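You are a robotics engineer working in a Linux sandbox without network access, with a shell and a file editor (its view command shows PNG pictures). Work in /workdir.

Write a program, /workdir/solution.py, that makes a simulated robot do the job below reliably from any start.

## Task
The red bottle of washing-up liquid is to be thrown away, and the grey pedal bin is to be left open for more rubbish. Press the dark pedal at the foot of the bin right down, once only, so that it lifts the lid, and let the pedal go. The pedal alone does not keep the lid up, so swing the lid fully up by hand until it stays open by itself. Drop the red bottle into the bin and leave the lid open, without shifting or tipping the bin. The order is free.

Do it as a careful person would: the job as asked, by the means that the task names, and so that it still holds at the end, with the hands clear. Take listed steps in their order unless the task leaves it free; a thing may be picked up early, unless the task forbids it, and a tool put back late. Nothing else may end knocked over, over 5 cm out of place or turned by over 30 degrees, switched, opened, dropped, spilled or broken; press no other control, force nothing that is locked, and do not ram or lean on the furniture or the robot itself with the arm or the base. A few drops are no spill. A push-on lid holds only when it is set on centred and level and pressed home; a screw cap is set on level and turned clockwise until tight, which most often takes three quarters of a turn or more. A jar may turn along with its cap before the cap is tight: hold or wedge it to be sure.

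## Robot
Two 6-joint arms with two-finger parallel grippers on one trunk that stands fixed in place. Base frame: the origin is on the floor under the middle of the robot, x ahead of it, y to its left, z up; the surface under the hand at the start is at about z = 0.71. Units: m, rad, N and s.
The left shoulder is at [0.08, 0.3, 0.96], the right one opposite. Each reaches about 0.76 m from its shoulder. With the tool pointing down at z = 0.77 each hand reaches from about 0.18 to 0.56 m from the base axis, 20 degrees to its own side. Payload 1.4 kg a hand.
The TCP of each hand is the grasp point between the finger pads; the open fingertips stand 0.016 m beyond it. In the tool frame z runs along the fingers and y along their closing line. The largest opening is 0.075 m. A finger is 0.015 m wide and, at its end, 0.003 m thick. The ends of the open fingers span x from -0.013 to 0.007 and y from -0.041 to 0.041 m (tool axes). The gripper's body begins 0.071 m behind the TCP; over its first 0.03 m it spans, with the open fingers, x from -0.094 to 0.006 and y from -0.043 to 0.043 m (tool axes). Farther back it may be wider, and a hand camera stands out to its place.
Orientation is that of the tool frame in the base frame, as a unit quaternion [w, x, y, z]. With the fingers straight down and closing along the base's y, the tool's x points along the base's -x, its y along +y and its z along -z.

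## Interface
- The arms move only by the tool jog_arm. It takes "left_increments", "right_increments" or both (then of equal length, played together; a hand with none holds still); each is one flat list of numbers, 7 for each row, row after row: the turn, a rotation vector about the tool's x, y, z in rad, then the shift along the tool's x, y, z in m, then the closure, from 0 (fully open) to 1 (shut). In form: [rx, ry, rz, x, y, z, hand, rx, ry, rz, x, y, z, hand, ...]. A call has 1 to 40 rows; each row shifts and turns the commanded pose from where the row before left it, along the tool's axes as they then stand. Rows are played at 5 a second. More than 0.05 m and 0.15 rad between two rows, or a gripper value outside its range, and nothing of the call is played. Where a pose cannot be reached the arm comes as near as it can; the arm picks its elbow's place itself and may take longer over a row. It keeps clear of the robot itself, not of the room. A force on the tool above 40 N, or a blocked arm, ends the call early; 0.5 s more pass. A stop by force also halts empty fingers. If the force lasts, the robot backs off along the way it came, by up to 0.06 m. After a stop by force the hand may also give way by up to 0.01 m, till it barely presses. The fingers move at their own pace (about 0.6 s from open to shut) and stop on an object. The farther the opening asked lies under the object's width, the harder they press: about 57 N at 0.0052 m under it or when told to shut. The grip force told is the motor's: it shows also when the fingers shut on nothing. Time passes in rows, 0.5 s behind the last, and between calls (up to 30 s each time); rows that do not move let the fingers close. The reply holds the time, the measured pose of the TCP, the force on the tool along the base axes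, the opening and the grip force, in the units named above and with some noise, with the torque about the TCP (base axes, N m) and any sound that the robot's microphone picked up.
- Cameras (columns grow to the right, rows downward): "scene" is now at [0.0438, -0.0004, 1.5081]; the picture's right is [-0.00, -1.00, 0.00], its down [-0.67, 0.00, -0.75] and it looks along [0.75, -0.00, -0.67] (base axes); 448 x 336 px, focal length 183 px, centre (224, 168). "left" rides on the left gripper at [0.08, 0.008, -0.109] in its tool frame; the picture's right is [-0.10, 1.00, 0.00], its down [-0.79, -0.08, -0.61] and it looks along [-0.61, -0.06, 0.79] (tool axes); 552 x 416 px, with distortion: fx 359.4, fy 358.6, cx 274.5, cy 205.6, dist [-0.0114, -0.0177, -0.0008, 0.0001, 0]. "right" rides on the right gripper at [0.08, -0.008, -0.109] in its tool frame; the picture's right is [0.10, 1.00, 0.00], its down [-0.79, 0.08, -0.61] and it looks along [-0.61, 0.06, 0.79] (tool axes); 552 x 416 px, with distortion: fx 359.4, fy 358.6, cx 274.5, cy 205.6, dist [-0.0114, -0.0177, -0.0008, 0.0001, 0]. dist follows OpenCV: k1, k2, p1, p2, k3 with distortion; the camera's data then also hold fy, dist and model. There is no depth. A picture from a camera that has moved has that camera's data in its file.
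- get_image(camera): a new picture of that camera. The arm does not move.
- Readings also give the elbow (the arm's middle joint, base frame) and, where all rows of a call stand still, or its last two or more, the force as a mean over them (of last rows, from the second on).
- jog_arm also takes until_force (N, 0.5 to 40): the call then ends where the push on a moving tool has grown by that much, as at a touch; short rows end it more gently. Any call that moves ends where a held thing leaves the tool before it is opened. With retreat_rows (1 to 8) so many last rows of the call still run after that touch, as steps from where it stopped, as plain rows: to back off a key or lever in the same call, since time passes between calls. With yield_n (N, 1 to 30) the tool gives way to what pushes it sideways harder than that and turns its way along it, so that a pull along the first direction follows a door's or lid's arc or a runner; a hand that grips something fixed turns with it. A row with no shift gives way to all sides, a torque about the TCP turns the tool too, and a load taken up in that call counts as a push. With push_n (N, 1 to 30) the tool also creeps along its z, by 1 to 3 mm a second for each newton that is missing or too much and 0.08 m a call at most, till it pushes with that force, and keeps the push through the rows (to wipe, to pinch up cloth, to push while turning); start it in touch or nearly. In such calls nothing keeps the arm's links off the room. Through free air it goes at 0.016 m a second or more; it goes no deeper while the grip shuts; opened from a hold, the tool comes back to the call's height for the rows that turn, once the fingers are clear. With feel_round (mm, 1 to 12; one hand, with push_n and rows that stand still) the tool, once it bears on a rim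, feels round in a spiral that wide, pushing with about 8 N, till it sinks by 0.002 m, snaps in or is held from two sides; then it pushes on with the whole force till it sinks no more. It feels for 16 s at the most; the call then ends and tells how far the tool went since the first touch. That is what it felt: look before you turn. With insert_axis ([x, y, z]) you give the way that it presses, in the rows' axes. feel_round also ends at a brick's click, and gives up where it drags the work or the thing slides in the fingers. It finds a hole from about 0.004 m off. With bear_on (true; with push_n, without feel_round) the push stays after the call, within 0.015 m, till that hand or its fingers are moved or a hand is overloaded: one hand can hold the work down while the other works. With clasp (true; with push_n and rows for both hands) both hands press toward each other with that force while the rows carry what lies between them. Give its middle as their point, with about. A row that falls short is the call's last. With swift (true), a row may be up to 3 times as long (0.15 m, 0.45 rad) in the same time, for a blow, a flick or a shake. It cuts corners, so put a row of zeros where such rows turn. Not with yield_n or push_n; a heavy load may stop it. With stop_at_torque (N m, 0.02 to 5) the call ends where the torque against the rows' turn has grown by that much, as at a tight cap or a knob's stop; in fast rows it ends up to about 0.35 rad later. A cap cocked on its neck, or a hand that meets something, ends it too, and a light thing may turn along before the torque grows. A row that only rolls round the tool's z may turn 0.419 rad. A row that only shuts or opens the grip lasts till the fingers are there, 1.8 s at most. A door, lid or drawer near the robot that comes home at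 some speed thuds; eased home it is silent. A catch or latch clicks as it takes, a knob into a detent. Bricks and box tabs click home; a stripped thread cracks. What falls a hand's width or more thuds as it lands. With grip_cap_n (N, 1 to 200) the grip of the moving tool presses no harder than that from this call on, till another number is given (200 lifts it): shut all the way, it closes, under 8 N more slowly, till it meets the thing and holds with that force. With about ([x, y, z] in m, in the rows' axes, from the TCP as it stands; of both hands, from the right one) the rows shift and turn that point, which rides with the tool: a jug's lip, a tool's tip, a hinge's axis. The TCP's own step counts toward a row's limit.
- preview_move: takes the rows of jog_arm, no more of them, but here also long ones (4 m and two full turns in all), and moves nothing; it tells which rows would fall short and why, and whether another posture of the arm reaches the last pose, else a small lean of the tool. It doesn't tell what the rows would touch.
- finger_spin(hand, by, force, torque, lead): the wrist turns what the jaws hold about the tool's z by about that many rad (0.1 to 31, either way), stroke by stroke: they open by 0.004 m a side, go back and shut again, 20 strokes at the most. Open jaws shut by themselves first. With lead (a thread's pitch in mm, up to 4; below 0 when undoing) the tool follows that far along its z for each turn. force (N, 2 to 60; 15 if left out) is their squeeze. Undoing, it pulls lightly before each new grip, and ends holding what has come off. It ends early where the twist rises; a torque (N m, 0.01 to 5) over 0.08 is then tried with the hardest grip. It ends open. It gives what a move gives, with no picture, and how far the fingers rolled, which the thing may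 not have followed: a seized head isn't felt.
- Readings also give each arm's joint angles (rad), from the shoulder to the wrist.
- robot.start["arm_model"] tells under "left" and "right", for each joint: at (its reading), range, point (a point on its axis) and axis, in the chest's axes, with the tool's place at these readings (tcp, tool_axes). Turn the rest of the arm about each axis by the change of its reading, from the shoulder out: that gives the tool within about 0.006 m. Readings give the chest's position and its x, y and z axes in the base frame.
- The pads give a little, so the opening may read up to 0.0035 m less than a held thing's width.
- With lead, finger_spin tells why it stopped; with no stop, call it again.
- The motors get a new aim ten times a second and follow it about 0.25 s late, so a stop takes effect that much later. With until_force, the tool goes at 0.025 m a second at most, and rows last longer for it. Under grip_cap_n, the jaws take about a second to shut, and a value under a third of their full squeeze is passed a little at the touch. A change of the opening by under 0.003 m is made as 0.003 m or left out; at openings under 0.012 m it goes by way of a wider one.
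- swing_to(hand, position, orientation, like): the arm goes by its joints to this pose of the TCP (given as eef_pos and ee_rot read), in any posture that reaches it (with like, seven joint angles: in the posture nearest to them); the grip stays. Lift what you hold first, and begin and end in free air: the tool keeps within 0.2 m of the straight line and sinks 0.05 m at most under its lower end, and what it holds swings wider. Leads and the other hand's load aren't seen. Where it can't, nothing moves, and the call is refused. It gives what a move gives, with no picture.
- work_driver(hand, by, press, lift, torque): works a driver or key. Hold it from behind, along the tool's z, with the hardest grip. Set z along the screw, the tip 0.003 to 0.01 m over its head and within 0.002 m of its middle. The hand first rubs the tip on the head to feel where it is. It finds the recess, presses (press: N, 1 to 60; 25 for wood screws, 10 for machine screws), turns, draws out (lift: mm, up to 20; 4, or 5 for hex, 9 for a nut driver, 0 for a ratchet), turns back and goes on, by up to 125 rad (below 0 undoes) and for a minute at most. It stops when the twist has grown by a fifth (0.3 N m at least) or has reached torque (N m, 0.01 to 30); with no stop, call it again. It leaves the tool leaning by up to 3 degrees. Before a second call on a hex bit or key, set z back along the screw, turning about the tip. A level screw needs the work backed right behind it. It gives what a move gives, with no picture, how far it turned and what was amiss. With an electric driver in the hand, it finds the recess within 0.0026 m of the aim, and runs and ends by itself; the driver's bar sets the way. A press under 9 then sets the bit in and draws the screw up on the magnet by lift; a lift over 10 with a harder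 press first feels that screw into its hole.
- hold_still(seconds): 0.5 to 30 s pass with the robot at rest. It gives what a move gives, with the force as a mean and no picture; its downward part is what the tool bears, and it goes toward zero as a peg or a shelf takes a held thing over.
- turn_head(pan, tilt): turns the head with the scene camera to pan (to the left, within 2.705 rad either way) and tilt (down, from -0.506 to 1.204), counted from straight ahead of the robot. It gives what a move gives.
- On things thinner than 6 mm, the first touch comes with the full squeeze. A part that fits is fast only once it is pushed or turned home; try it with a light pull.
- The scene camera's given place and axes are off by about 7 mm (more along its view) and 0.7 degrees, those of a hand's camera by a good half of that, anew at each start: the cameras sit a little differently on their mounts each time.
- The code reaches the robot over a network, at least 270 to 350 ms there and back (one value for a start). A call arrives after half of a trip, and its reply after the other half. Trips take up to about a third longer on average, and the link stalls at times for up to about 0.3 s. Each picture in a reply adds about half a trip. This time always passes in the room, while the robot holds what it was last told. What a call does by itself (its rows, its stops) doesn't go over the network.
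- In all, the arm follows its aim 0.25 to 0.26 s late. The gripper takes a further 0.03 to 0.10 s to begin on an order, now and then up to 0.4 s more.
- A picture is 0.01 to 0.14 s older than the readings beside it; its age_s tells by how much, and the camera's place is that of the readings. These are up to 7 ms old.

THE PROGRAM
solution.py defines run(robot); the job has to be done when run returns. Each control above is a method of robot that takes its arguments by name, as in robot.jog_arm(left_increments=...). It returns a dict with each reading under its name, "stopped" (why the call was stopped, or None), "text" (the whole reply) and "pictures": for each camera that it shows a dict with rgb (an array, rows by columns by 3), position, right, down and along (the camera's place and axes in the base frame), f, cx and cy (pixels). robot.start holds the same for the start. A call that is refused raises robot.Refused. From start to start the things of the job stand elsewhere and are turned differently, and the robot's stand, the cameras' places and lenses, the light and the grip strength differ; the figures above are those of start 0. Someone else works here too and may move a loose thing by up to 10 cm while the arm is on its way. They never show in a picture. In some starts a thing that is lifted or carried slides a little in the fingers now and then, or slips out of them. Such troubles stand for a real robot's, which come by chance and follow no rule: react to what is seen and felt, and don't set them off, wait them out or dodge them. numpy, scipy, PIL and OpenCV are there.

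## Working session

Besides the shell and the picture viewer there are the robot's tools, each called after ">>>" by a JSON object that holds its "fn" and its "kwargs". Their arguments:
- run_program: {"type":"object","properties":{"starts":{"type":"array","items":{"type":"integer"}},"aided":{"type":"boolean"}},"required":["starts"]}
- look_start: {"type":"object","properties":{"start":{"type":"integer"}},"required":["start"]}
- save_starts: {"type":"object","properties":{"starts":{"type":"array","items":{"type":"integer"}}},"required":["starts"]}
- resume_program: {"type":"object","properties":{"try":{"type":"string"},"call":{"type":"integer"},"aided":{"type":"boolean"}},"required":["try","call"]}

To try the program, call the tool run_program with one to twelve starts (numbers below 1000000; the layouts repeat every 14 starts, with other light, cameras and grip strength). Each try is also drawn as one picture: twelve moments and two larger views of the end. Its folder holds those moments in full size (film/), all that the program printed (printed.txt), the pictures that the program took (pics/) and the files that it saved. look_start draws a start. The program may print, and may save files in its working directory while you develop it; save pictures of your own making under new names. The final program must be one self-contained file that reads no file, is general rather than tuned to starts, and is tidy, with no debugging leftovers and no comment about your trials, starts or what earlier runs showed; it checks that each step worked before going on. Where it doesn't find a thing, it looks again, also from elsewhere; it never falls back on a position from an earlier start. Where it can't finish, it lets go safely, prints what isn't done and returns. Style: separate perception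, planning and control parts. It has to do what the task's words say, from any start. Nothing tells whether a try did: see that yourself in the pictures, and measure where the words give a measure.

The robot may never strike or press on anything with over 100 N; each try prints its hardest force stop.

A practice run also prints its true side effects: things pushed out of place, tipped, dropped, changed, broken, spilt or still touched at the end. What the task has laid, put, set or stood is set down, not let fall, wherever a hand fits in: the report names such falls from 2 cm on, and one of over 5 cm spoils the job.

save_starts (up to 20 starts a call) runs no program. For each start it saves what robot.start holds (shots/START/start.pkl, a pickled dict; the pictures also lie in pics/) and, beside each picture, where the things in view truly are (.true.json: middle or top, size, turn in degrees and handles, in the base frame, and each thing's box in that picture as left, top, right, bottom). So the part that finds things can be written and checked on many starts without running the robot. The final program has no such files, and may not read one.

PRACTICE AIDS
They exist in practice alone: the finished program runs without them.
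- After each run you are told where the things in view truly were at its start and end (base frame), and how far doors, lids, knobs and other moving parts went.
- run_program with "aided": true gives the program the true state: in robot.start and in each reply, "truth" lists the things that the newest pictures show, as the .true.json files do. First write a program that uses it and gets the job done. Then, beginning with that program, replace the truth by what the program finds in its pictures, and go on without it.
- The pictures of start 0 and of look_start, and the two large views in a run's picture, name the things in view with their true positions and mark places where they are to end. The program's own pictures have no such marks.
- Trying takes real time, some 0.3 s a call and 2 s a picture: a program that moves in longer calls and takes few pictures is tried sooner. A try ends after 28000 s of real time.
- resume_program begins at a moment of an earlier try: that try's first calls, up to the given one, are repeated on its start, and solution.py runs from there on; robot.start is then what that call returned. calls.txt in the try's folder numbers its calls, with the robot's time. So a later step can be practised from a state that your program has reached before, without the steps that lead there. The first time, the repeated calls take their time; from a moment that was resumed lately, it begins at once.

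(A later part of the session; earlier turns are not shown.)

View /workdir/pics/sheet0.png

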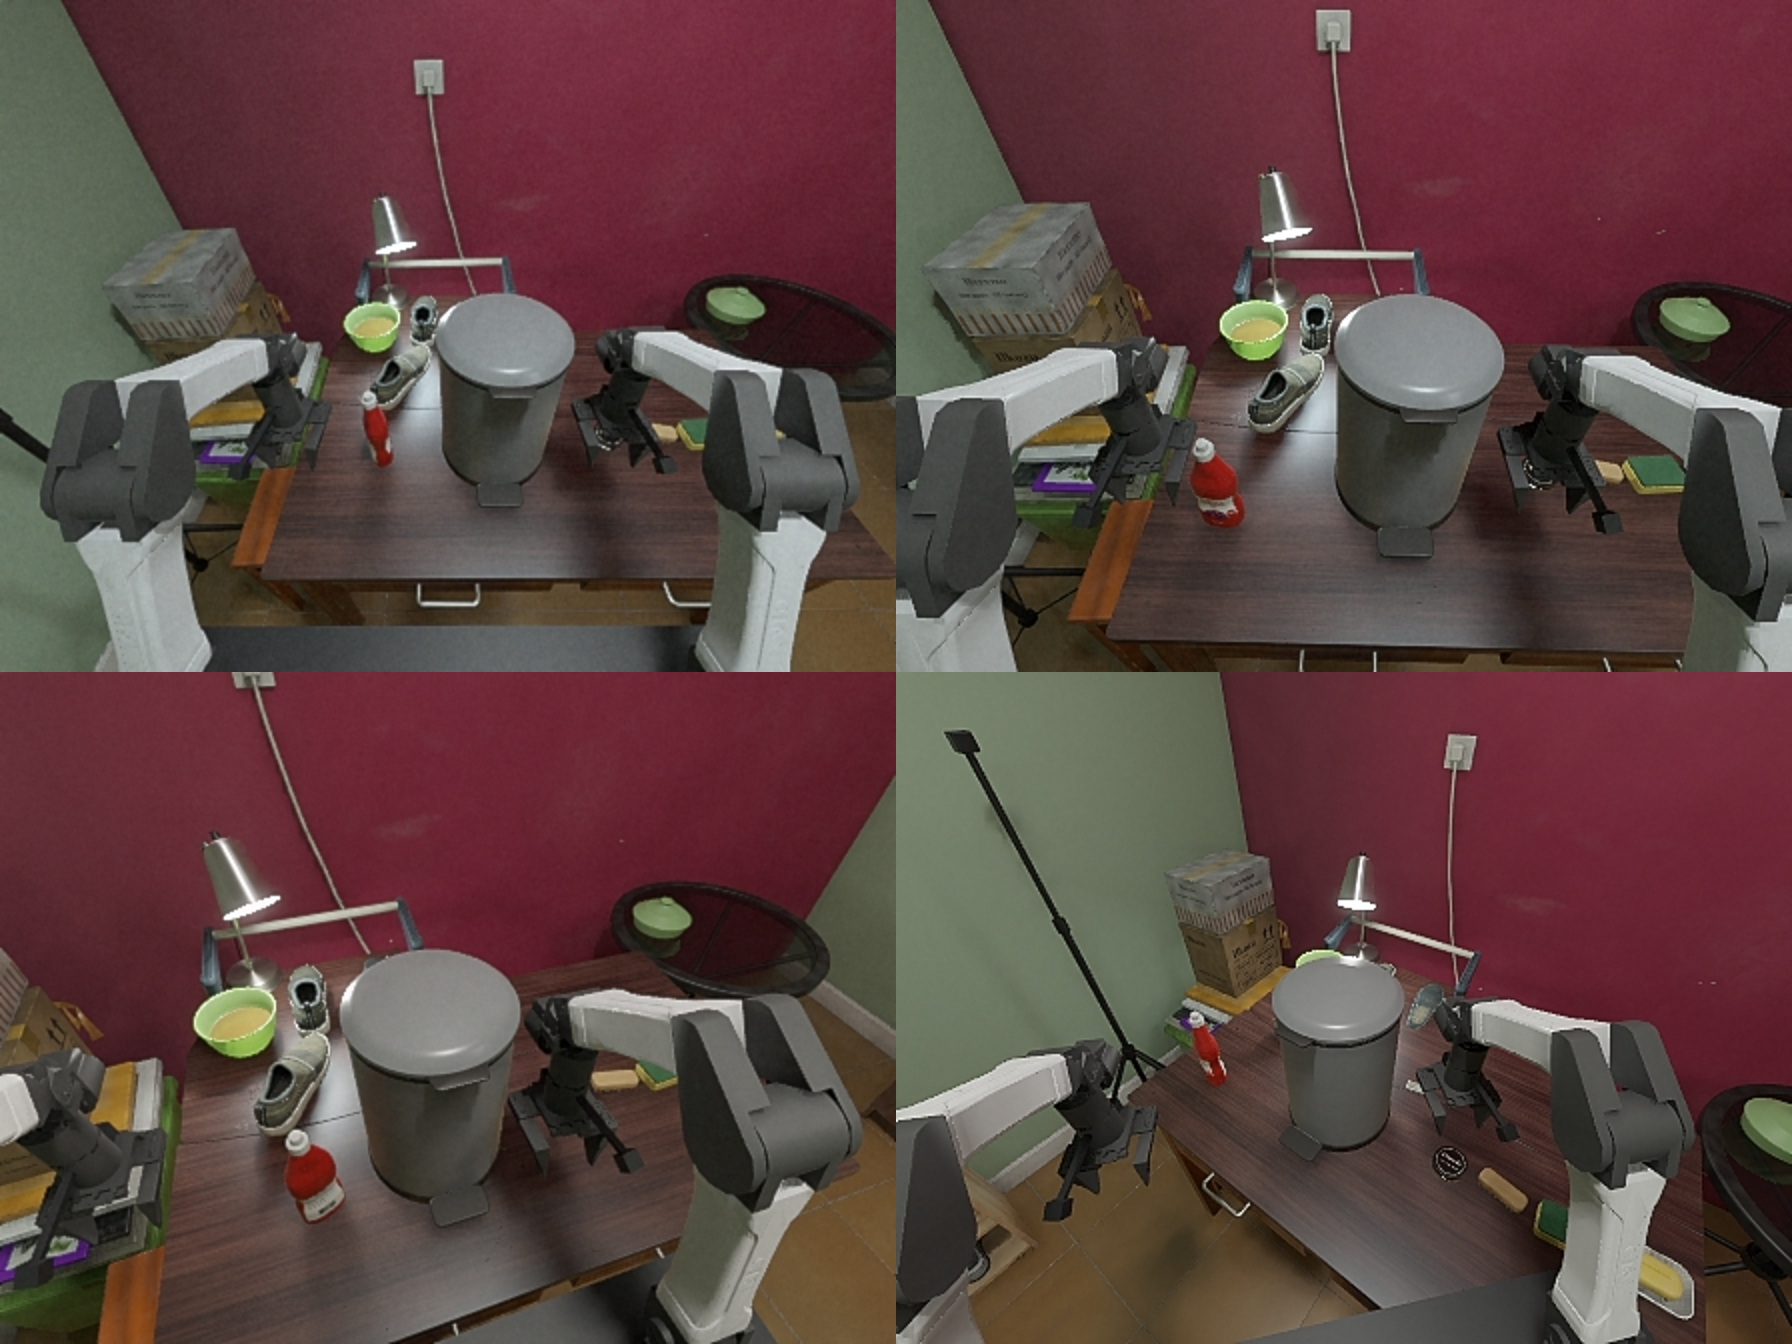

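View /workdir/pics/sheet4.png

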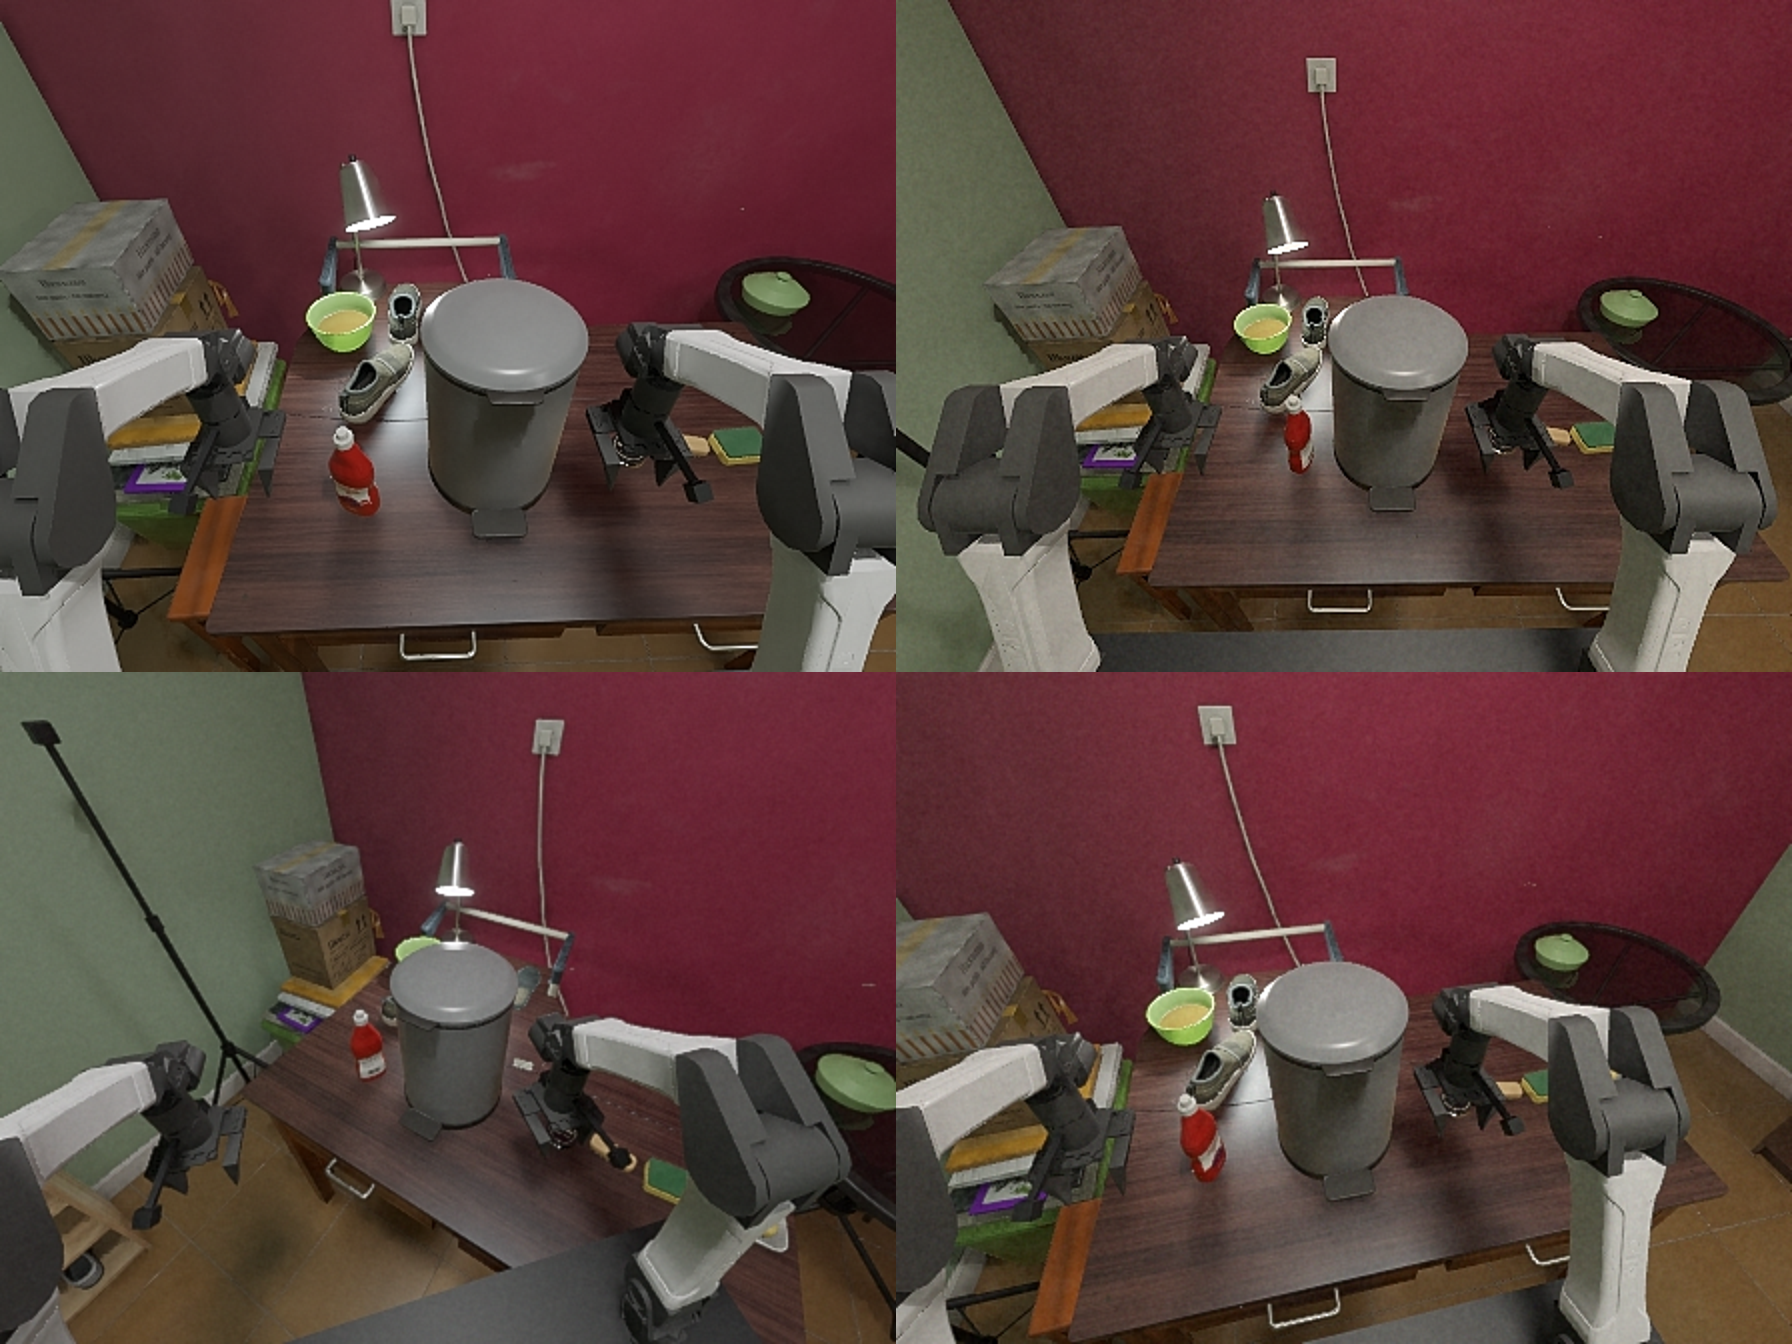

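View /workdir/pics/sheet8.png

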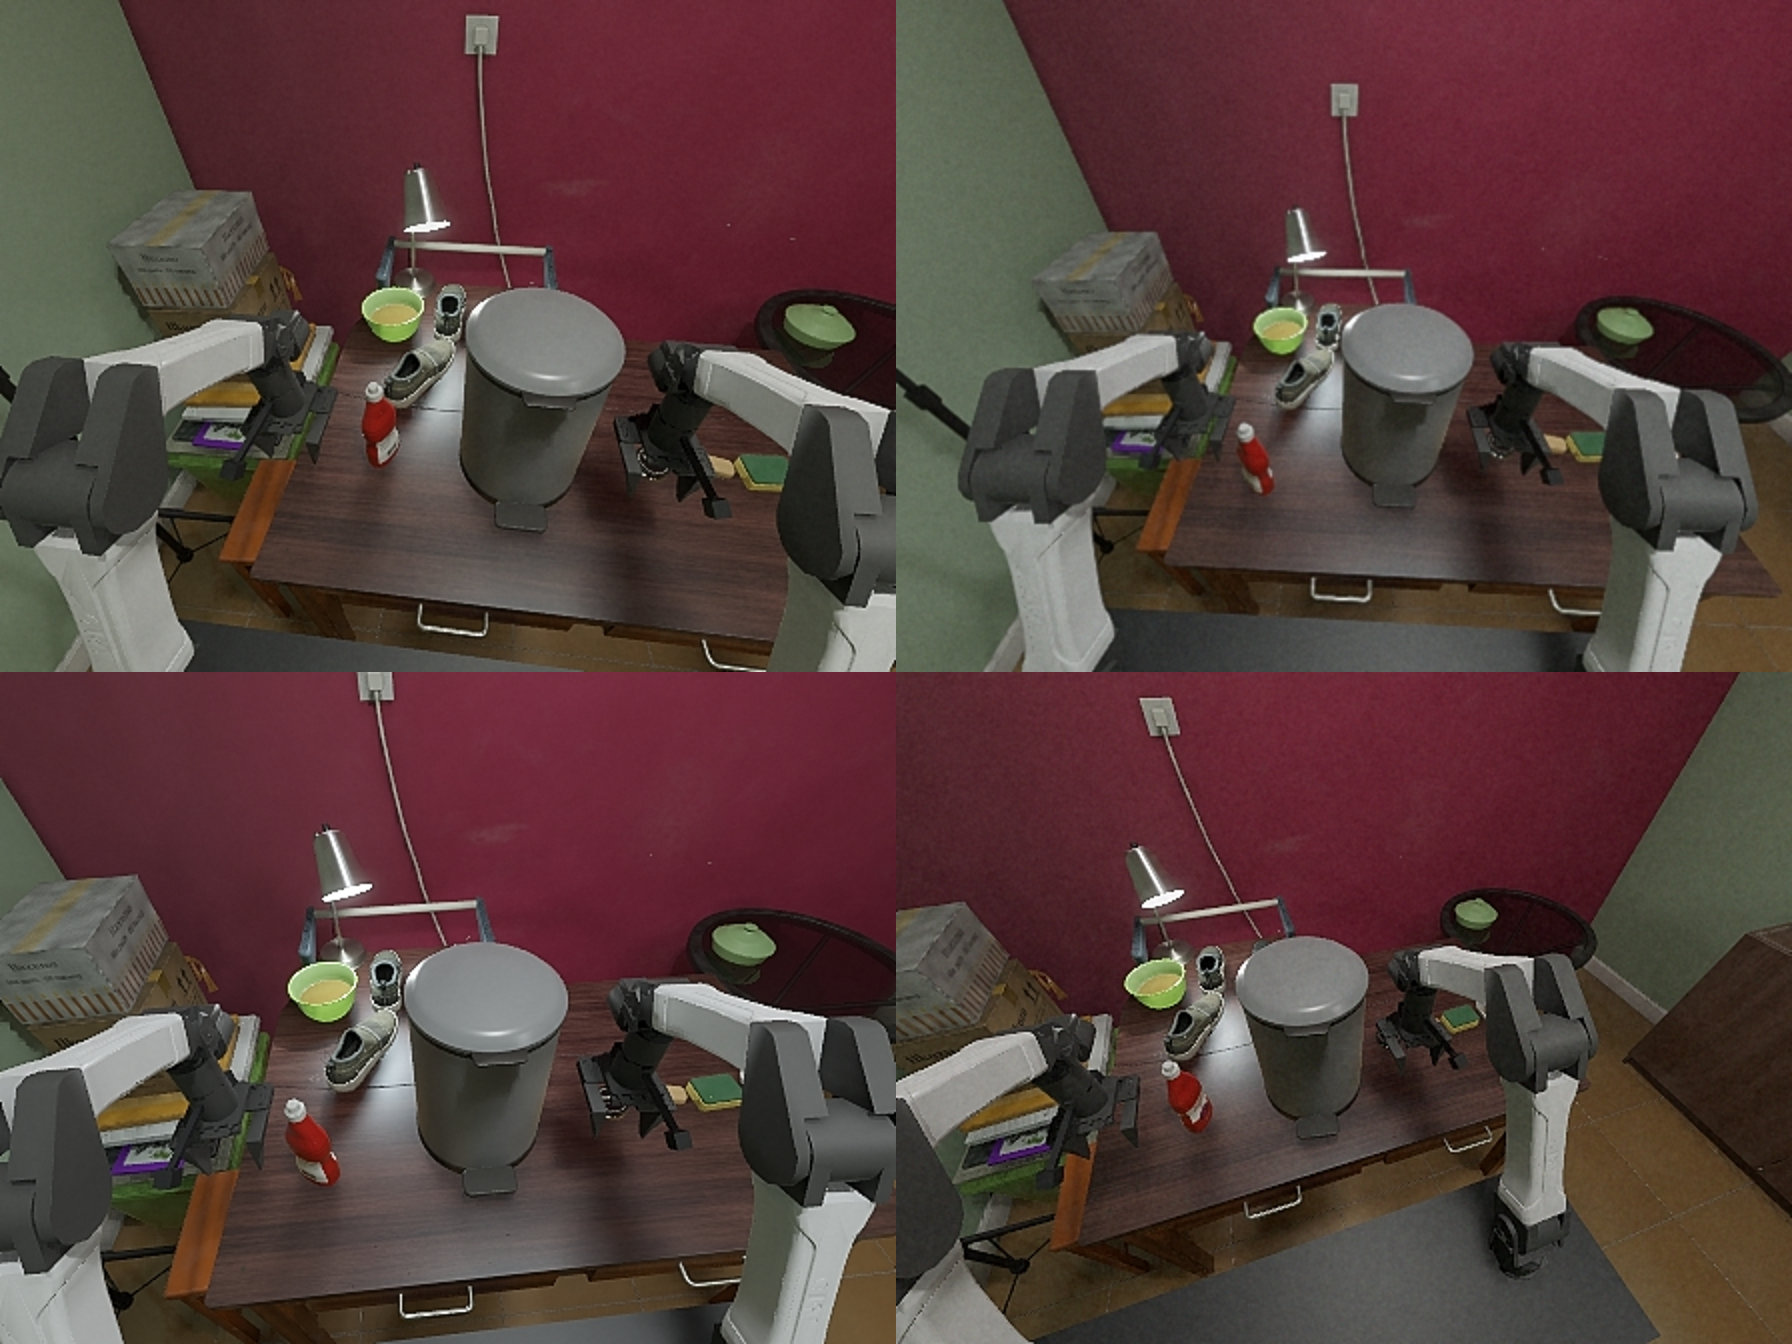

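```bash
mkdir -p /workdir/dev; cd /workdir; cat > dev/lib0.py <<'E'
import numpy as np, pickle, time, os
from scipy.spatial.transform import Rotation as Rot

def quat_to_mat(q):
    return Rot.from_quat([q[1],q[2],q[3],q[0]]).as_matrix()
def mat_to_quat(R):
    x,y,z,w=Rot.from_matrix(R).as_quat(); return [float(w),float(x),float(y),float(z)]
def rotm(v): return Rot.from_rotvec(v).as_matrix()
def rotv(R): return Rot.from_matrix(R).as_rotvec()
def tool_R(heading,pitch,roll=0.0):
    """pitch: 0 level, pi/2 straight down"""
    R0=np.array([[0,0,1.],[0,1,0],[-1,0,0]])
    return rotm([0,0,heading])@rotm([0,pitch,0])@R0@rotm([0,0,roll])
def axrot(a,t):
    K=np.array([[0,-a[2],a[1]],[a[2],0,-a[0]],[-a[1],a[0],0]])
    return np.eye(3)+np.sin(t)*K+(1-np.cos(t))*K@K
class Kin:
    def __init__(s,start,hand):
        m=start['arm_model'][hand]; c=np.array(start['chest position'])
        s.idx=[0,1,3,4,5,6]
        s.q0=np.array(m['at'])[s.idx]; s.lim=np.array(m['range'])[s.idx]
        s.pt=np.array(m['point'])[s.idx]+c; a=np.array(m['axis'])[s.idx]; s.ax=a/np.linalg.norm(a,axis=1)[:,None]
        s.p0=np.array(m['tcp'])+c; s.R0=Rot.from_matrix(np.array(m['tool_axes']).T).as_matrix()
    def fk(s,q,full=False):
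        R=np.eye(3); t=np.zeros(3); P=[];A=[]
        for i in range(6):
            P.append(R@s.pt[i]+t); A.append(R@s.ax[i])
            Ri=axrot(s.ax[i],q[i]-s.q0[i]); t=t+R@(s.pt[i]-Ri@s.pt[i]); R=R@Ri
        if full: return R@s.p0+t,R@s.R0,np.array(P),np.array(A)
        return R@s.p0+t,R@s.R0
    def ik(s,p,R,q=None,it=60):
        q=s.q0.copy() if q is None else np.array(q,float)
        for _ in range(it):
            pp,RR,P,A=s.fk(q,True)
            e=np.r_[p-pp,0.2*rotv(R@RR.T)]
            if np.linalg.norm(e)<1e-4: break
            J=np.vstack([np.cross(A,pp-P).T,0.2*A.T])
            d=np.linalg.solve(J.T@J+1e-4*np.eye(6),J.T@e)
            d*=min(1,0.4/np.abs(d).max())
            q=np.clip(q+d,s.lim[:,0]+0.03,s.lim[:,1]-0.03)
        return q,np.linalg.norm(e)
class Hand:
    def __init__(s,robot,name):
        s.r=robot; s.n=name; s.k=Kin(robot.start,name); s.last=robot.start
        s.p,s.R=s.meas(); s.g=0.0
    def meas(s,d=None):
        d=d or s.last
        return np.array(d[s.n+'_eef_pos']),quat_to_mat(d[s.n+'_ee_rot'])
    def q(s): return np.array(s.last[s.n+'_joint angles'])[s.k.idx]
    def rows(s,poses,step=0.03,turn=0.1):
        rows=[];p,R=s.p,s.R
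        for p1,R1 in poses:
            w=rotv(R.T@R1); n=int(max(1,np.ceil(max(np.linalg.norm(p1-p)/step,np.linalg.norm(w)/turn))))
            dp=(p1-p)/n
            for i in range(n):
                rows.append([*(w/n),*(R.T@dp),s.g]); R=R@rotm(w/n)
            p,R=p1,R1
        s.p,s.R=p,R
        return rows
    def play(s,rows,tag='',**kw):
        for i in range(0,len(rows),40):
            d=s.r.jog_arm(**{s.n+'_increments':[float(x) for r in rows[i:i+40] for x in r]},**kw); s.last=d
        s.show(tag); return d
    def show(s,tag):
        d=s.last; p,R=s.meas()
        print(tag,s.n,'t',d['t'],'p',p,'err',np.round(p-s.p,4),'rot',np.round(np.degrees(rotv(R@s.R.T)),1),'F',d[s.n+'_ft_force'],'w',d[s.n+'_width'],d[s.n+'_finger_force'],'q',np.round(s.q(),2),'stop',d['stopped'],list(d.get('pictures',{})))
    def go(s,p,R=None,tag='',step=0.03,turn=0.1,**kw):
        return s.play(s.rows([(np.array(p,float),s.R if R is None else R)],step,turn),tag,**kw)
    def swing(s,p,R,tag=''):
        s.last=s.r.swing_to(hand=s.n,position=[float(x) for x in p],orientation=mat_to_quat(R)); s.p,s.R=np.array(p,float),R; s.show(tag)
def truth(d,name):
    t=d.get('truth') or []
    if isinstance(t,dict): t=t.get('things',t)
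    for x in t:
        if x['name']==name: return x
E
cat > dev/e1.py <<'E'
def run(robot):
    print(os.getcwd(), os.listdir('.'))
    print(type(robot.start['truth']), str(robot.start['truth'])[:300])
    L=Hand(robot,'left'); R=Hand(robot,'right')
    d=R.play([[0,0,0,0,0,0,0]],'zero'); print(d['text']); print(d.keys())
    d=R.play([[0,0,0,0,0,0,0]],'zero')
    R.go(R.p+[-0.1,0,0.1],tag='up')
    R.play([[0,0,0,0,0,0,0]],'zero')
    R.play([[0,0,0,0,0,0,0]],'zero')
    R.go([0.33,-0.3,1.2],tool_R(0.3,0.3),tag='level')
    R.play([[0,0,0,0,0,0,0]],'zero')
    print(robot.preview_move(right_increments=[0,0,0,0,0,0.6,0])['text'])
    R.go([0.42,-0.05,1.25],tool_R(0.9,0.0),tag='show')
    print(R.k.fk(R.q())[0])
    d=robot.get_image(camera='scene'); print(d['text'], d.keys())
    R.g=1
    R.go([0.42,-0.05,1.25],tool_R(0.9,0.0,1.5),tag='show')
    robot.get_image(camera='scene')
    R.go([0.42,-0.05,1.25],tool_R(0.9,0.0,-1.5),tag='show')
    robot.get_image(camera='scene')
    d=robot.turn_head(pan=0,tilt=1.0); print(d['text'],list(d['pictures']))
    d=robot.hold_still(seconds=0.5); print(d['text'])
E
cat dev/lib0.py dev/e1.py > solution.py
python3 - <<'E'
import sys; sys.path.insert(0,'dev')
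from lib0 import *
st=pickle.load(open('shots/0/start.pkl','rb'))
k=Kin(st,'right')
for p,R in [([0.33,-0.3,1.2],tool_R(0.3,0.3)),([0.42,-0.05,1.25],tool_R(0.9,0)),([0.42,-0.05,1.25],tool_R(0.9,0,1.5)),([0.42,-0.05,1.25],tool_R(0.9,0,-1.5))]:
    print(k.ik(np.array(p),R))
print(tool_R(0,np.pi/2))
E
```

```text
(array([-0.31772822, -0.63943879,  1.83534017,  0.73762925,  0.98444492,
       -0.20694368]), np.float64(5.869645013114549e-07))
(array([ 4.36694907e-01, -1.96397188e-01,  1.70581621e+00,  6.13301253e-02,
        1.10753069e+00,  5.94749341e-05]), np.float64(7.068335419724135e-05))
(array([ 0.30794627, -0.14752961,  1.83216615, -0.11399681,  0.97850003,
        1.50016753]), np.float64(9.960570025864649e-05))
(array([ 0.58464266, -0.29336069,  1.9435809 , -0.07942953,  1.25544883,
       -1.49996807]), np.float64(1.583350837275029e-05))
[[-1.00000000e+00  0.00000000e+00  2.22044605e-16]
 [ 0.00000000e+00  1.00000000e+00  0.00000000e+00]
 [-2.22044605e-16  0.00000000e+00 -1.00000000e+00]]
```

>>> {"fn": "run_program", "kwargs": {"starts": [0], "aided": true}}

```text
start 0: the program ran to its end; ended at 29 s after 16 calls; force stops 0; side effects: none; picture: runs/002_start0/film.png
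truly, at the start (base frame, m): pedal middle [0.4, -0.1, 0.749], turned to -0.0 degrees (shut 0.0, open 6.0); pedal bin lid middle [0.549, -0.1, 1.073], turned to -0.0 degrees (shut 0.0, open 94.0); washing-up liquid middle [0.522, 0.168, 0.822], turned 20.0 degrees; pedal bin middle [0.55, -0.1, 0.882], turned -90.0 degrees; black tin lid middle [0.558, -0.385, 0.727], turned -90.0 degrees; black polish tin middle [0.558, -0.385, 0.719], turned -90.0 degrees; nail brush middle [0.56, -0.495, 0.727], turned -102.0 degrees; right desk drawer middle [0.411, -0.49, 0.615], slid to 0.0 (shut 0.0, open 0.26); sticker middle [0.712, -0.23, 0.71], turned -80.0 degrees; sponge middle [0.558, -0.615, 0.726]; left desk drawer middle [0.411, 0.01, 0.615], slid to 0.0 (shut 0.0, open 0.26); right trainer middle [0.762, 0.139, 0.758], turned -29.0 degrees; yellow toothbrush middle [0.757, -0.114, 0.718], turned 20.0 degrees
truly, at the end (base frame, m): pedal middle [0.4, -0.1, 0.749], turned to -0.0 degrees (shut 0.0, open 6.0); pedal bin lid middle [0.549, -0.1, 1.073], turned to -0.0 degrees (shut 0.0, open 94.0); washing-up liquid middle [0.522, 0.168, 0.822], turned 20.0 degrees; pedal bin middle [0.55, -0.1, 0.882], turned -90.0 degrees; left desk drawer middle [0.411, 0.01, 0.615], slid to 0.0 (shut 0.0, open 0.26); right trainer middle [0.762, 0.139, 0.758], turned -29.0 degrees
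truly, parts that move: pedal turns from 0 (shut) to 6 (open) degrees: -0 at the start, -0 to -0 on the way, -0 at the end; pedal bin lid turns from 0 (shut) to 94 (open) degrees: -0 at the start, -0 to -0 on the way, -0 at the end; right desk drawer slides from 0 (shut) to 260 (open) mm: 0 at the start, 0 to 0 on the way, 0 at the end; left desk drawer slides from 0 (shut) to 260 (open) mm: 0 at the start, 0 to 0 on the way, 0 at the end
3296 -0.299   1.1987] err [-0.0004  0.001  -0.0013] rot [-0.6  0.3 -0.2] F [1.2, 0.9, 2.0] w 0.075 0.1 q [-0.3  -0.64  1.83  0.74  1.   -0.21] stop None []
right hand would fall short: row 1 (row 1: the arm is stretched; short by 0.136 m and 0.0 rad; no clear posture reaches the last pose from here)
show right t 13.5 p [ 0.4197 -0.0514  1.2497] err [-0.0003 -0.0014 -0.0003] rot [-0.4  0.  -0.5] F [-4.4, -2.4, -4.4] w 0.075 0.2 q [ 0.44 -0.2   1.7   0.07  1.12 -0.  ] stop None []
[ 0.41973967 -0.05192908  1.25027597]
taken dict_keys(['stopped', 'text', 'taken', 'truth', 'pictures'])
show right t 17.8 p [ 0.4176 -0.0505  1.2526] err [-0.0024 -0.0005  0.0026] rot [-0.1 -0.5  0.1] F [0.8, 0.2, 1.3] w 0.0 43.9 q [ 0.31 -0.16  1.83 -0.11  0.98  1.49] stop None []
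show right t 25.2 p [ 0.4221 -0.0498  1.2477] err [ 0.0021  0.0002 -0.0023] rot [-0.1  0.8 -0.1] F [3.7, 3.0, 2.8] w 0.0 44.0 q [ 0.58 -0.29  1.94 -0.07  1.25 -1.49] stop None []
t: 27.1
left_eef_pos: [0.3989, 0.297, 0.8846]
left_ee_rot: [0.004, 0.005, 1.0, -0.004]
left_ft_force: [-0.4, 0.0, 0.6]
left_ft_torque: [0.02, 0.0, 0.02]
left_width: 0.075
left_finger_force: 0.1
left_joint angles: [0.005, 0.466, 0.0, 1.628, 1.04, 1.564, -0.003]
left_elbow: [0.1989, 0.299, 1.1961]
right_eef_pos: [0.422, -0.0495, 1.2478]
right_ee_rot: [0.673, -0.662, 0.26, -0.206]
right_ft_force: [2.5, 1.3, 1.5]
right_ft_torque: [-0.03, 0.13, 0.01]
right_width: 0.0
right_finger_force: 43.9
right_joint angles: [0.583, -0.286, 0.0, 1.937, -0.07, 1.255, -1.496]
right_elbow: [0.0142, -0.3299, 1.213]
chest position: [-0.0001, -0.0001, 0.96]
chest axes: [[1.0, 0.0, 0.0], [0.0, 1.0, 0.0], [0.0, 0.0, 1.0]]
head pan, tilt: [-0.002, 1.002] []
t: 28.4
left_eef_pos: [0.3989, 0.297, 0.8846]
left_ee_rot: [0.004, 0.005, 1.0, -0.004]
left_ft_force: [0.1, 0.0, -1.0]
left_mean force: [0.17, -0.1, -0.16]
left_ft_torque: [-0.05, 0.03, 0.02]
left_width: 0.075
left_finger_force: 0.0
left_joint angles: [0.005, 0.466, 0.0, 1.628, 1.04, 1.564, -0.003]
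left_elbow: [0.1989, 0.299, 1.1961]
right_eef_pos: [0.4219, -0.0495, 1.2477]
right_ee_rot: [0.673, -0.662, 0.26, -0.206]
right_ft_force: [1.7, 1.8, 2.4]
right_mean force: [2.38, 1.18, 1.89]
right_ft_torque: [0.0, 0.07, -0.04]
right_width: 0.0
right_finger_force: 44.1
right_joint angles: [0.583, -0.286, 0.0, 1.937, -0.07, 1.255, -1.496]
right_elbow: [0.0142, -0.3299, 1.213]
chest position: [-0.0001, -0.0001, 0.96]
chest axes: [[1.0, 0.0, 0.0], [0.0, 1.0, 0.0], [0.0, 0.0, 1.0]]
head pan, tilt: [-0.002, 1.002]
```

```bash
cd /workdir; ls runs/002_start0 runs/002_start0/*/; cat runs/002_start0/calls.txt | cut -c1-200; head -c 3500 runs/002_start0/printed.txt
```

```text
runs/002_start0:
calls.txt
film
film.png
pics
printed.txt
solution.py

runs/002_start0/film/:
00_0s.png
01_6s.png
02_6s.png
03_13s.png
04_14s.png
05_14s.png
06_18s.png
07_18s.png
08_25s.png
09_25s.png
10_25s.png
11_29s.png

runs/002_start0/pics/:
000_left.json
000_left.png
000_right.json
000_right.png
000_scene.json
000_scene.png
012_scene.json
012_scene.png
014_scene.json
014_scene.png
017_scene.json
017_scene.png
1 0.9 s jog_arm
2 1.9 s jog_arm
3 3.8 s jog_arm
4 4.8 s jog_arm
5 5.8 s jog_arm
6 9.2 s jog_arm
7 10.2 s jog_arm
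8 10.6 s preview_move
9 13.5 s jog_arm
10 13.8 s get_image
11 17.8 s jog_arm
12 18.1 s get_image
13 25.2 s jog_arm
14 25.5 s get_image
15 27.1 s turn_head
16 28.4 s hold_still
/workdir/runs/002_start0 ['.link', 'solution.py', 'printed.txt', 'pics']
<class 'list'> [{'name': 'pedal', 'centre': [0.4, -0.1, 0.749], 'handles': [[0.397, -0.1, 0.754]], 'moves': 'turns', 'axis': [0.0, -1.0, 0.0], 'pivot': [0.645, -0.1, 0.746], 'now': -0.0, 'shut_open': [0.0, 6.0]}, {'name': 'pedal bin lid', 'centre': [0.549, -0.1, 1.073], 'handles': [[0.413, -0.1, 1.061]], 'moves': 
zero right t 0.9 p [ 0.3985 -0.299   0.8837] err [0.     0.0002 0.    ] rot [0. 0. 0.] F [0.3, -0.2, -0.3] w 0.075 0.1 q [ 0.    0.47  1.63  1.04  1.57 -0.  ] stop None []
t: 0.9
left_eef_pos: [0.3989, 0.2969, 0.8846]
left_ee_rot: [0.004, 0.005, 1.0, -0.004]
left_ft_force: [-0.1, -0.4, 1.2]
left_mean force: [0.29, 0.21, 0.03]
left_ft_torque: [0.01, -0.02, 0.0]
left_width: 0.075
left_finger_force: 0.1
left_joint angles: [0.005, 0.466, 0.0, 1.627, 1.04, 1.564, -0.003]
left_elbow: [0.1989, 0.299, 1.1961]
right_eef_pos: [0.3985, -0.299, 0.8837]
right_ee_rot: [0.003, -0.005, 1.0, -0.002]
right_ft_force: [0.3, -0.2, -0.3]
right_mean force: [-0.08, -0.07, -0.4]
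right_ft_torque: [0.02, 0.03, -0.03]
right_width: 0.075
right_finger_force: 0.1
right_joint angles: [0.005, 0.468, 0.0, 1.63, 1.038, 1.574, -0.005]
right_elbow: [0.1989, -0.2993, 1.1959]
right joints allow a turn about the tool's z of: [2.094, -2.094]
chest position: [-0.0001, -0.0001, 0.96]
chest axes: [[1.0, 0.0, 0.0], [0.0, 1.0, 0.0], [0.0, 0.0, 1.0]]
head pan, tilt: [-0.003, 0.73]
dict_keys(['stopped', 'text', 't', 'left_eef_pos', 'left_ee_rot', 'left_ft_force', 'left_mean force', 'left_ft_torque', 'left_width', 'left_finger_force', 'left_joint angles', 'left_elbow', 'right_eef_pos', 'right_ee_rot', 'right_ft_force', 'right_mean force', 'right_ft_torque', 'right_width', 'right_finger_force', 'right_joint angles', 'right_elbow', "right joints allow a turn about the tool's z of", 'chest position', 'chest axes', 'head pan, tilt', 'truth', 'pictures'])
zero right t 1.9 p [ 0.3985 -0.299   0.8837] err [0.     0.0002 0.    ] rot [0. 0. 0.] F [-0.4, 0.6, 0.3] w 0.075 0.0 q [ 0.    0.47  1.63  1.04  1.57 -0.  ] stop None []
up right t 3.8 p [ 0.3007 -0.2986  0.9835] err [ 0.0022  0.0006 -0.0002] rot [ 0.  -0.  -0.1] F [3.8, 0.6, 1.8] w 0.075 0.1 q [0.01 0.04 1.77 1.32 1.57 0.  ] stop None []
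zero right t 4.8 p [ 0.3006 -0.2986  0.9835] err [ 0.0021  0.0006 -0.0002] rot [ 0.  -0.  -0.1] F [3.0, 0.3, 1.8] w 0.075 0.1 q [0.01 0.04 1.77 1.32 1.57 0.  ] stop None []
zero right t 5.8 p [ 0.3005 -0.2986  0.9835] err [ 0.002   0.0006 -0.0002] rot [ 0.  -0.  -0.1] F [2.4, 1.7, 1.3] w 0.075 0.0 q [0.01 0.04 1.77 1.32 1.57 0.  ] stop None []
level right t 9.2 p [ 0.3295 -0.2989  1.1987] err [-0.0005  0.0011 -0.0013] rot [-0.6  0.3 -0.2] F [1.5, 1.1, 2.5] w 0.075 0.1 q [-0.3  -0.64  1.83  0.74  1.   -0.21] stop None []
zero right t 10.2 p [ 0.3296 -0.299   1.1987] err [-0.0004  0.001  -0.0013] rot [-0.6  0.3 -0.2] F [1.2, 0.9, 2.0] w 0.075 0.1 q [-0.3  -0.64  1.83  0.74  1.   -0.21] stop None []
right hand would fall short: row 1 (row 1: the arm is stretched; short by 0.136 m and 0.0 rad; no clear posture reaches the last pose from here)
show right t 13.5 p [ 0.4197 -0.0514  1.2497] err [-0.0003 -0.0014 -0.0003] rot [-0.4  0.  -0.5] F [-4.4, -2.4, -4.4] w 0.075 0.2 q [ 0.44 -0.2   1.7   0.07  1.12 -0.  ] stop None []
[ 0.41973967 -0.05192908  1.25027597]
taken dict_keys(['stopped', 'text', 'taken', 'truth', 'pictures'])
show right t 17.8 p [ 0.4176 -0.0505  1.2526] err [-0.0024 -0.0005  0.0026] rot [-0.1 -0.5  0.1] F [0.
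```

View /workdir/runs/002_start0/film.png

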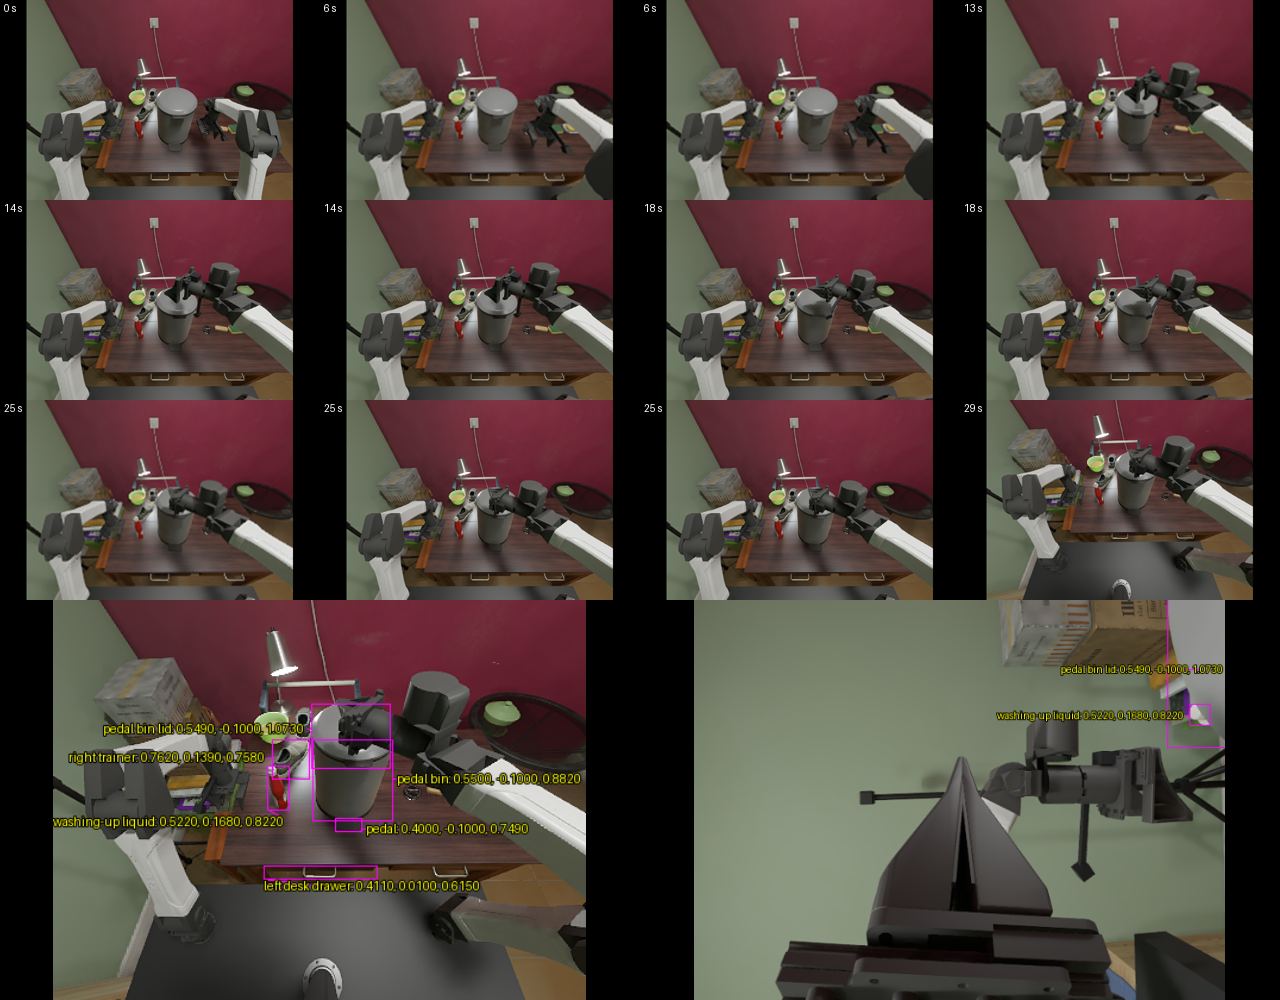

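```bash
cd /workdir; cat > dev/e2.py <<'E'
def run(robot):
    L=Hand(robot,'left'); R=Hand(robot,'right')
    D=np.radians
    L.go([0.30,0.3,0.95])
    L.go([0.25,0.25,0.9],tool_R(0,D(90)))
    R.go([0.28,-0.3,0.95])
    R.go([0.25,-0.05,0.98],tool_R(D(80),D(38)))
    robot.get_image(camera='right')
    L.go([0.25,0.25,0.9],tool_R(0,D(90),D(90)))
    robot.get_image(camera='right')
    L.g=1
    L.go([0.25,0.25,0.9],tool_R(0,D(90),D(-90)))
    robot.get_image(camera='right')
    L.g=0
    L.go([0.28,0.33,0.95],tool_R(0,D(90)))
    # pedal and bin from the side
    R.go([0.27,-0.25,0.95],tool_R(D(45),D(60)))
    R.go([0.32,-0.2,0.82],tool_R(D(45),D(55)))
    robot.get_image(camera='right')
    R.go([0.33,-0.2,1.0],tool_R(D(45),D(35)))
    robot.get_image(camera='right')
    R.go([0.27,-0.25,0.95],tool_R(D(45),D(60)))
    L.go([0.40,0.21,0.92],tool_R(D(-20),D(35)))
    robot.get_image(camera='left')
    L.go([0.40,0.21,0.84],tool_R(D(-20),D(35)))
    robot.get_image(camera='left')
E
cat dev/lib0.py dev/e2.py > solution.py
python3 - <<'E'
import sys; sys.path.insert(0,'dev')
from lib0 import *
np.set_printoptions(precision=2,suppress=True)
st=pickle.load(open('shots/0/start.pkl','rb'));D=np.radians
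k=Kin(st,'right')
for p,R in [([0.25,-0.05,0.98],tool_R(D(80),D(38))),([0.27,-0.25,0.95],tool_R(D(45),D(60))),([0.32,-0.2,0.82],tool_R(D(45),D(55))),([0.33,-0.2,1.0],tool_R(D(45),D(35)))]:
    print(k.ik(np.array(p),R))
k=Kin(st,'left')
for p,R in [([0.25,0.25,0.9],tool_R(0,D(90),D(90))),([0.25,0.25,0.9],tool_R(0,D(90),D(-90))),([0.40,0.21,0.92],tool_R(D(-20),D(35))),([0.40,0.21,0.84],tool_R(D(-20),D(35)))]:
    print(k.ik(np.array(p),R))
E
```

```text
(array([ 0.71, -0.37,  2.32,  0.4 ,  1.05, -0.47]), np.float64(7.343316059695787e-06))
(array([ 0.1 , -0.49,  2.34,  0.87,  1.25, -0.61]), np.float64(4.8558619665917386e-05))
(array([ 0.26, -0.04,  2.64, -0.  ,  1.28, -0.44]), np.float64(6.090455378052332e-07))
(array([ 0.11, -0.53,  2.37,  0.46,  1.03, -0.43]), np.float64(9.352122542822694e-05))
(array([ 0.46, -0.18,  2.31,  1.01,  1.57, -1.11]), np.float64(1.1532910347737008e-06))
(array([ 0.03, -0.27,  2.38,  1.03,  1.57,  1.6 ]), np.float64(8.399676923988737e-07))
(array([ 0.22, -0.23,  2.55, -0.14,  1.46, -0.08]), np.float64(3.937837847742151e-07))
(array([ 0.22,  0.08,  2.71, -0.6 ,  1.46, -0.08]), np.float64(1.4956197351225547e-06))
```

>>> {"fn": "run_program", "kwargs": {"starts": [0], "aided": true}}

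```text
start 0: the program ran to its end; ended at 41 s after 20 calls; force stops 0; side effects: none; picture: runs/003_start0/film.png
truly, at the start (base frame, m): pedal middle [0.4, -0.1, 0.749], turned to -0.0 degrees (shut 0.0, open 6.0); pedal bin lid middle [0.549, -0.1, 1.073], turned to -0.0 degrees (shut 0.0, open 94.0); washing-up liquid middle [0.522, 0.168, 0.822], turned 20.0 degrees; pedal bin middle [0.55, -0.1, 0.882], turned -90.0 degrees; black tin lid middle [0.558, -0.385, 0.727], turned -90.0 degrees; black polish tin middle [0.558, -0.385, 0.719], turned -90.0 degrees; nail brush middle [0.56, -0.495, 0.727], turned -102.0 degrees; right desk drawer middle [0.411, -0.49, 0.615], slid to 0.0 (shut 0.0, open 0.26); sticker middle [0.712, -0.23, 0.71], turned -80.0 degrees; sponge middle [0.558, -0.615, 0.726]; left desk drawer middle [0.411, 0.01, 0.615], slid to 0.0 (shut 0.0, open 0.26); right trainer middle [0.762, 0.139, 0.758], turned -29.0 degrees; yellow toothbrush middle [0.757, -0.114, 0.718], turned 20.0 degrees
truly, at the end (base frame, m): pedal middle [0.4, -0.1, 0.749], turned to -0.0 degrees (shut 0.0, open 6.0); pedal bin lid middle [0.549, -0.1, 1.073], turned to -0.0 degrees (shut 0.0, open 94.0); washing-up liquid middle [0.522, 0.168, 0.822], turned 20.0 degrees; pedal bin middle [0.55, -0.1, 0.882], turned -90.0 degrees; left desk drawer middle [0.411, 0.01, 0.615], slid to 0.0 (shut 0.0, open 0.26); right trainer middle [0.762, 0.139, 0.758], turned -29.0 degrees; black tin lid middle [0.558, -0.385, 0.727], turned -90.0 degrees; right desk drawer middle [0.411, -0.49, 0.615], slid to 0.0 (shut 0.0, open 0.26); nail brush middle [0.56, -0.495, 0.727], turned -102.0 degrees
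truly, parts that move: pedal turns from 0 (shut) to 6 (open) degrees: -0 at the start, -0 to -0 on the way, -0 at the end; pedal bin lid turns from 0 (shut) to 94 (open) degrees: -0 at the start, -0 to -0 on the way, -0 at the end; right desk drawer slides from 0 (shut) to 260 (open) mm: 0 at the start, 0 to 0 on the way, 0 at the end; left desk drawer slides from 0 (shut) to 260 (open) mm: 0 at the start, 0 to 0 on the way, 0 at the end
 left t 1.5 p [0.3038 0.3001 0.9505] err [0.0038 0.0001 0.0005] rot [-0.  -0.1 -0.1] F [3.1, 0.0, -0.4] w 0.075 0.1 q [-0.    0.06  1.88  1.19  1.56 -0.01] stop None []
 left t 2.9 p [0.2497 0.2501 0.9011] err [-0.0003  0.0001  0.0011] rot [-0.3  0.2 -0.3] F [5.9, 0.2, 0.3] w 0.075 0.0 q [ 0.21 -0.07  2.22  1.    1.57  0.2 ] stop None []
 right t 4.8 p [ 0.2817 -0.2988  0.949 ] err [ 0.0017  0.0012 -0.001 ] rot [-0.   0.2 -0.1] F [4.8, 0.3, 1.4] w 0.075 0.1 q [ 0.01 -0.02  1.96  1.19  1.57 -0.  ] stop None []
 right t 9.0 p [ 0.2525 -0.0519  0.9827] err [ 0.0025 -0.0019  0.0027] rot [-0.2 -0.2 -0.8] F [0.5, -1.1, 2.2] w 0.075 0.1 q [ 0.7  -0.37  2.31  0.42  1.06 -0.46] stop None []
 left t 13.5 p [0.2517 0.2498 0.9005] err [ 0.0017 -0.0002  0.0005] rot [-0.2 -0.4  0.5] F [3.7, -2.7, 0.7] w 0.075 0.0 q [ 0.46 -0.18  2.31  1.    1.57 -1.11] stop None []
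 left t 21.2 p [0.2522 0.2492 0.9   ] err [ 0.0022 -0.0008  0.    ] rot [ 0.2  0.  -0.4] F [2.2, 1.0, 0.6] w 0.0 43.5 q [ 0.04 -0.26  2.37  1.03  1.57  1.6 ] stop None []
 left t 25.7 p [0.2792 0.3291 0.9499] err [-0.0008 -0.0009 -0.0001] rot [ 0.2 -0.2  0.2] F [-2.3, -1.1, -1.6] w 0.075 0.0 q [-0.11 -0.02  1.97  1.19  1.57 -0.11] stop None []
 right t 28.1 p [ 0.2692 -0.2476  0.9475] err [-0.0008  0.0024 -0.0025] rot [0.2 0.2 0.2] F [1.2, -0.9, -0.8] w 0.075 0.1 q [ 0.11 -0.48  2.35  0.86  1.25 -0.61] stop None []
 right t 29.9 p [ 0.3222 -0.1988  0.825 ] err [0.0022 0.0012 0.005 ] rot [ 0.3 -0.7 -0.1] F [-1.2, -1.9, 3.3] w 0.075 0.1 q [ 0.26 -0.06  2.64  0.    1.28 -0.44] stop None []
 right t 32.6 p [ 0.3304 -0.2013  0.9934] err [ 0.0004 -0.0013 -0.0066] rot [-0.5  0.3 -0. ] F [-4.2, 3.5, -3.7] w 0.075 0.1 q [ 0.11 -0.53  2.39  0.45  1.04 -0.44] stop None []
 right t 35.1 p [ 0.27   -0.2493  0.9492] err [ 0.      0.0007 -0.0008] rot [ 0.5 -0.   0. ] F [-4.4, 2.1, -3.9] w 0.075 0.0 q [ 0.1  -0.48  2.34  0.86  1.24 -0.62] stop None []
 left t 38.2 p [0.402  0.2106 0.9225] err [0.002  0.0006 0.0025] rot [ 0.1 -0.4  0.5] F [-0.6, 1.1, 2.7] w 0.075 0.1 q [ 0.22 -0.23  2.54 -0.13  1.47 -0.07] stop None []
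 left t 40.2 p [0.4018 0.2116 0.8447] err [0.0018 0.0016 0.0047] rot [-0.  -0.5  0.2] F [2.8, -1.7, 0.9] w 0.075 0.0 q [ 0.21  0.06  2.71 -0.59  1.46 -0.08] stop None []
```

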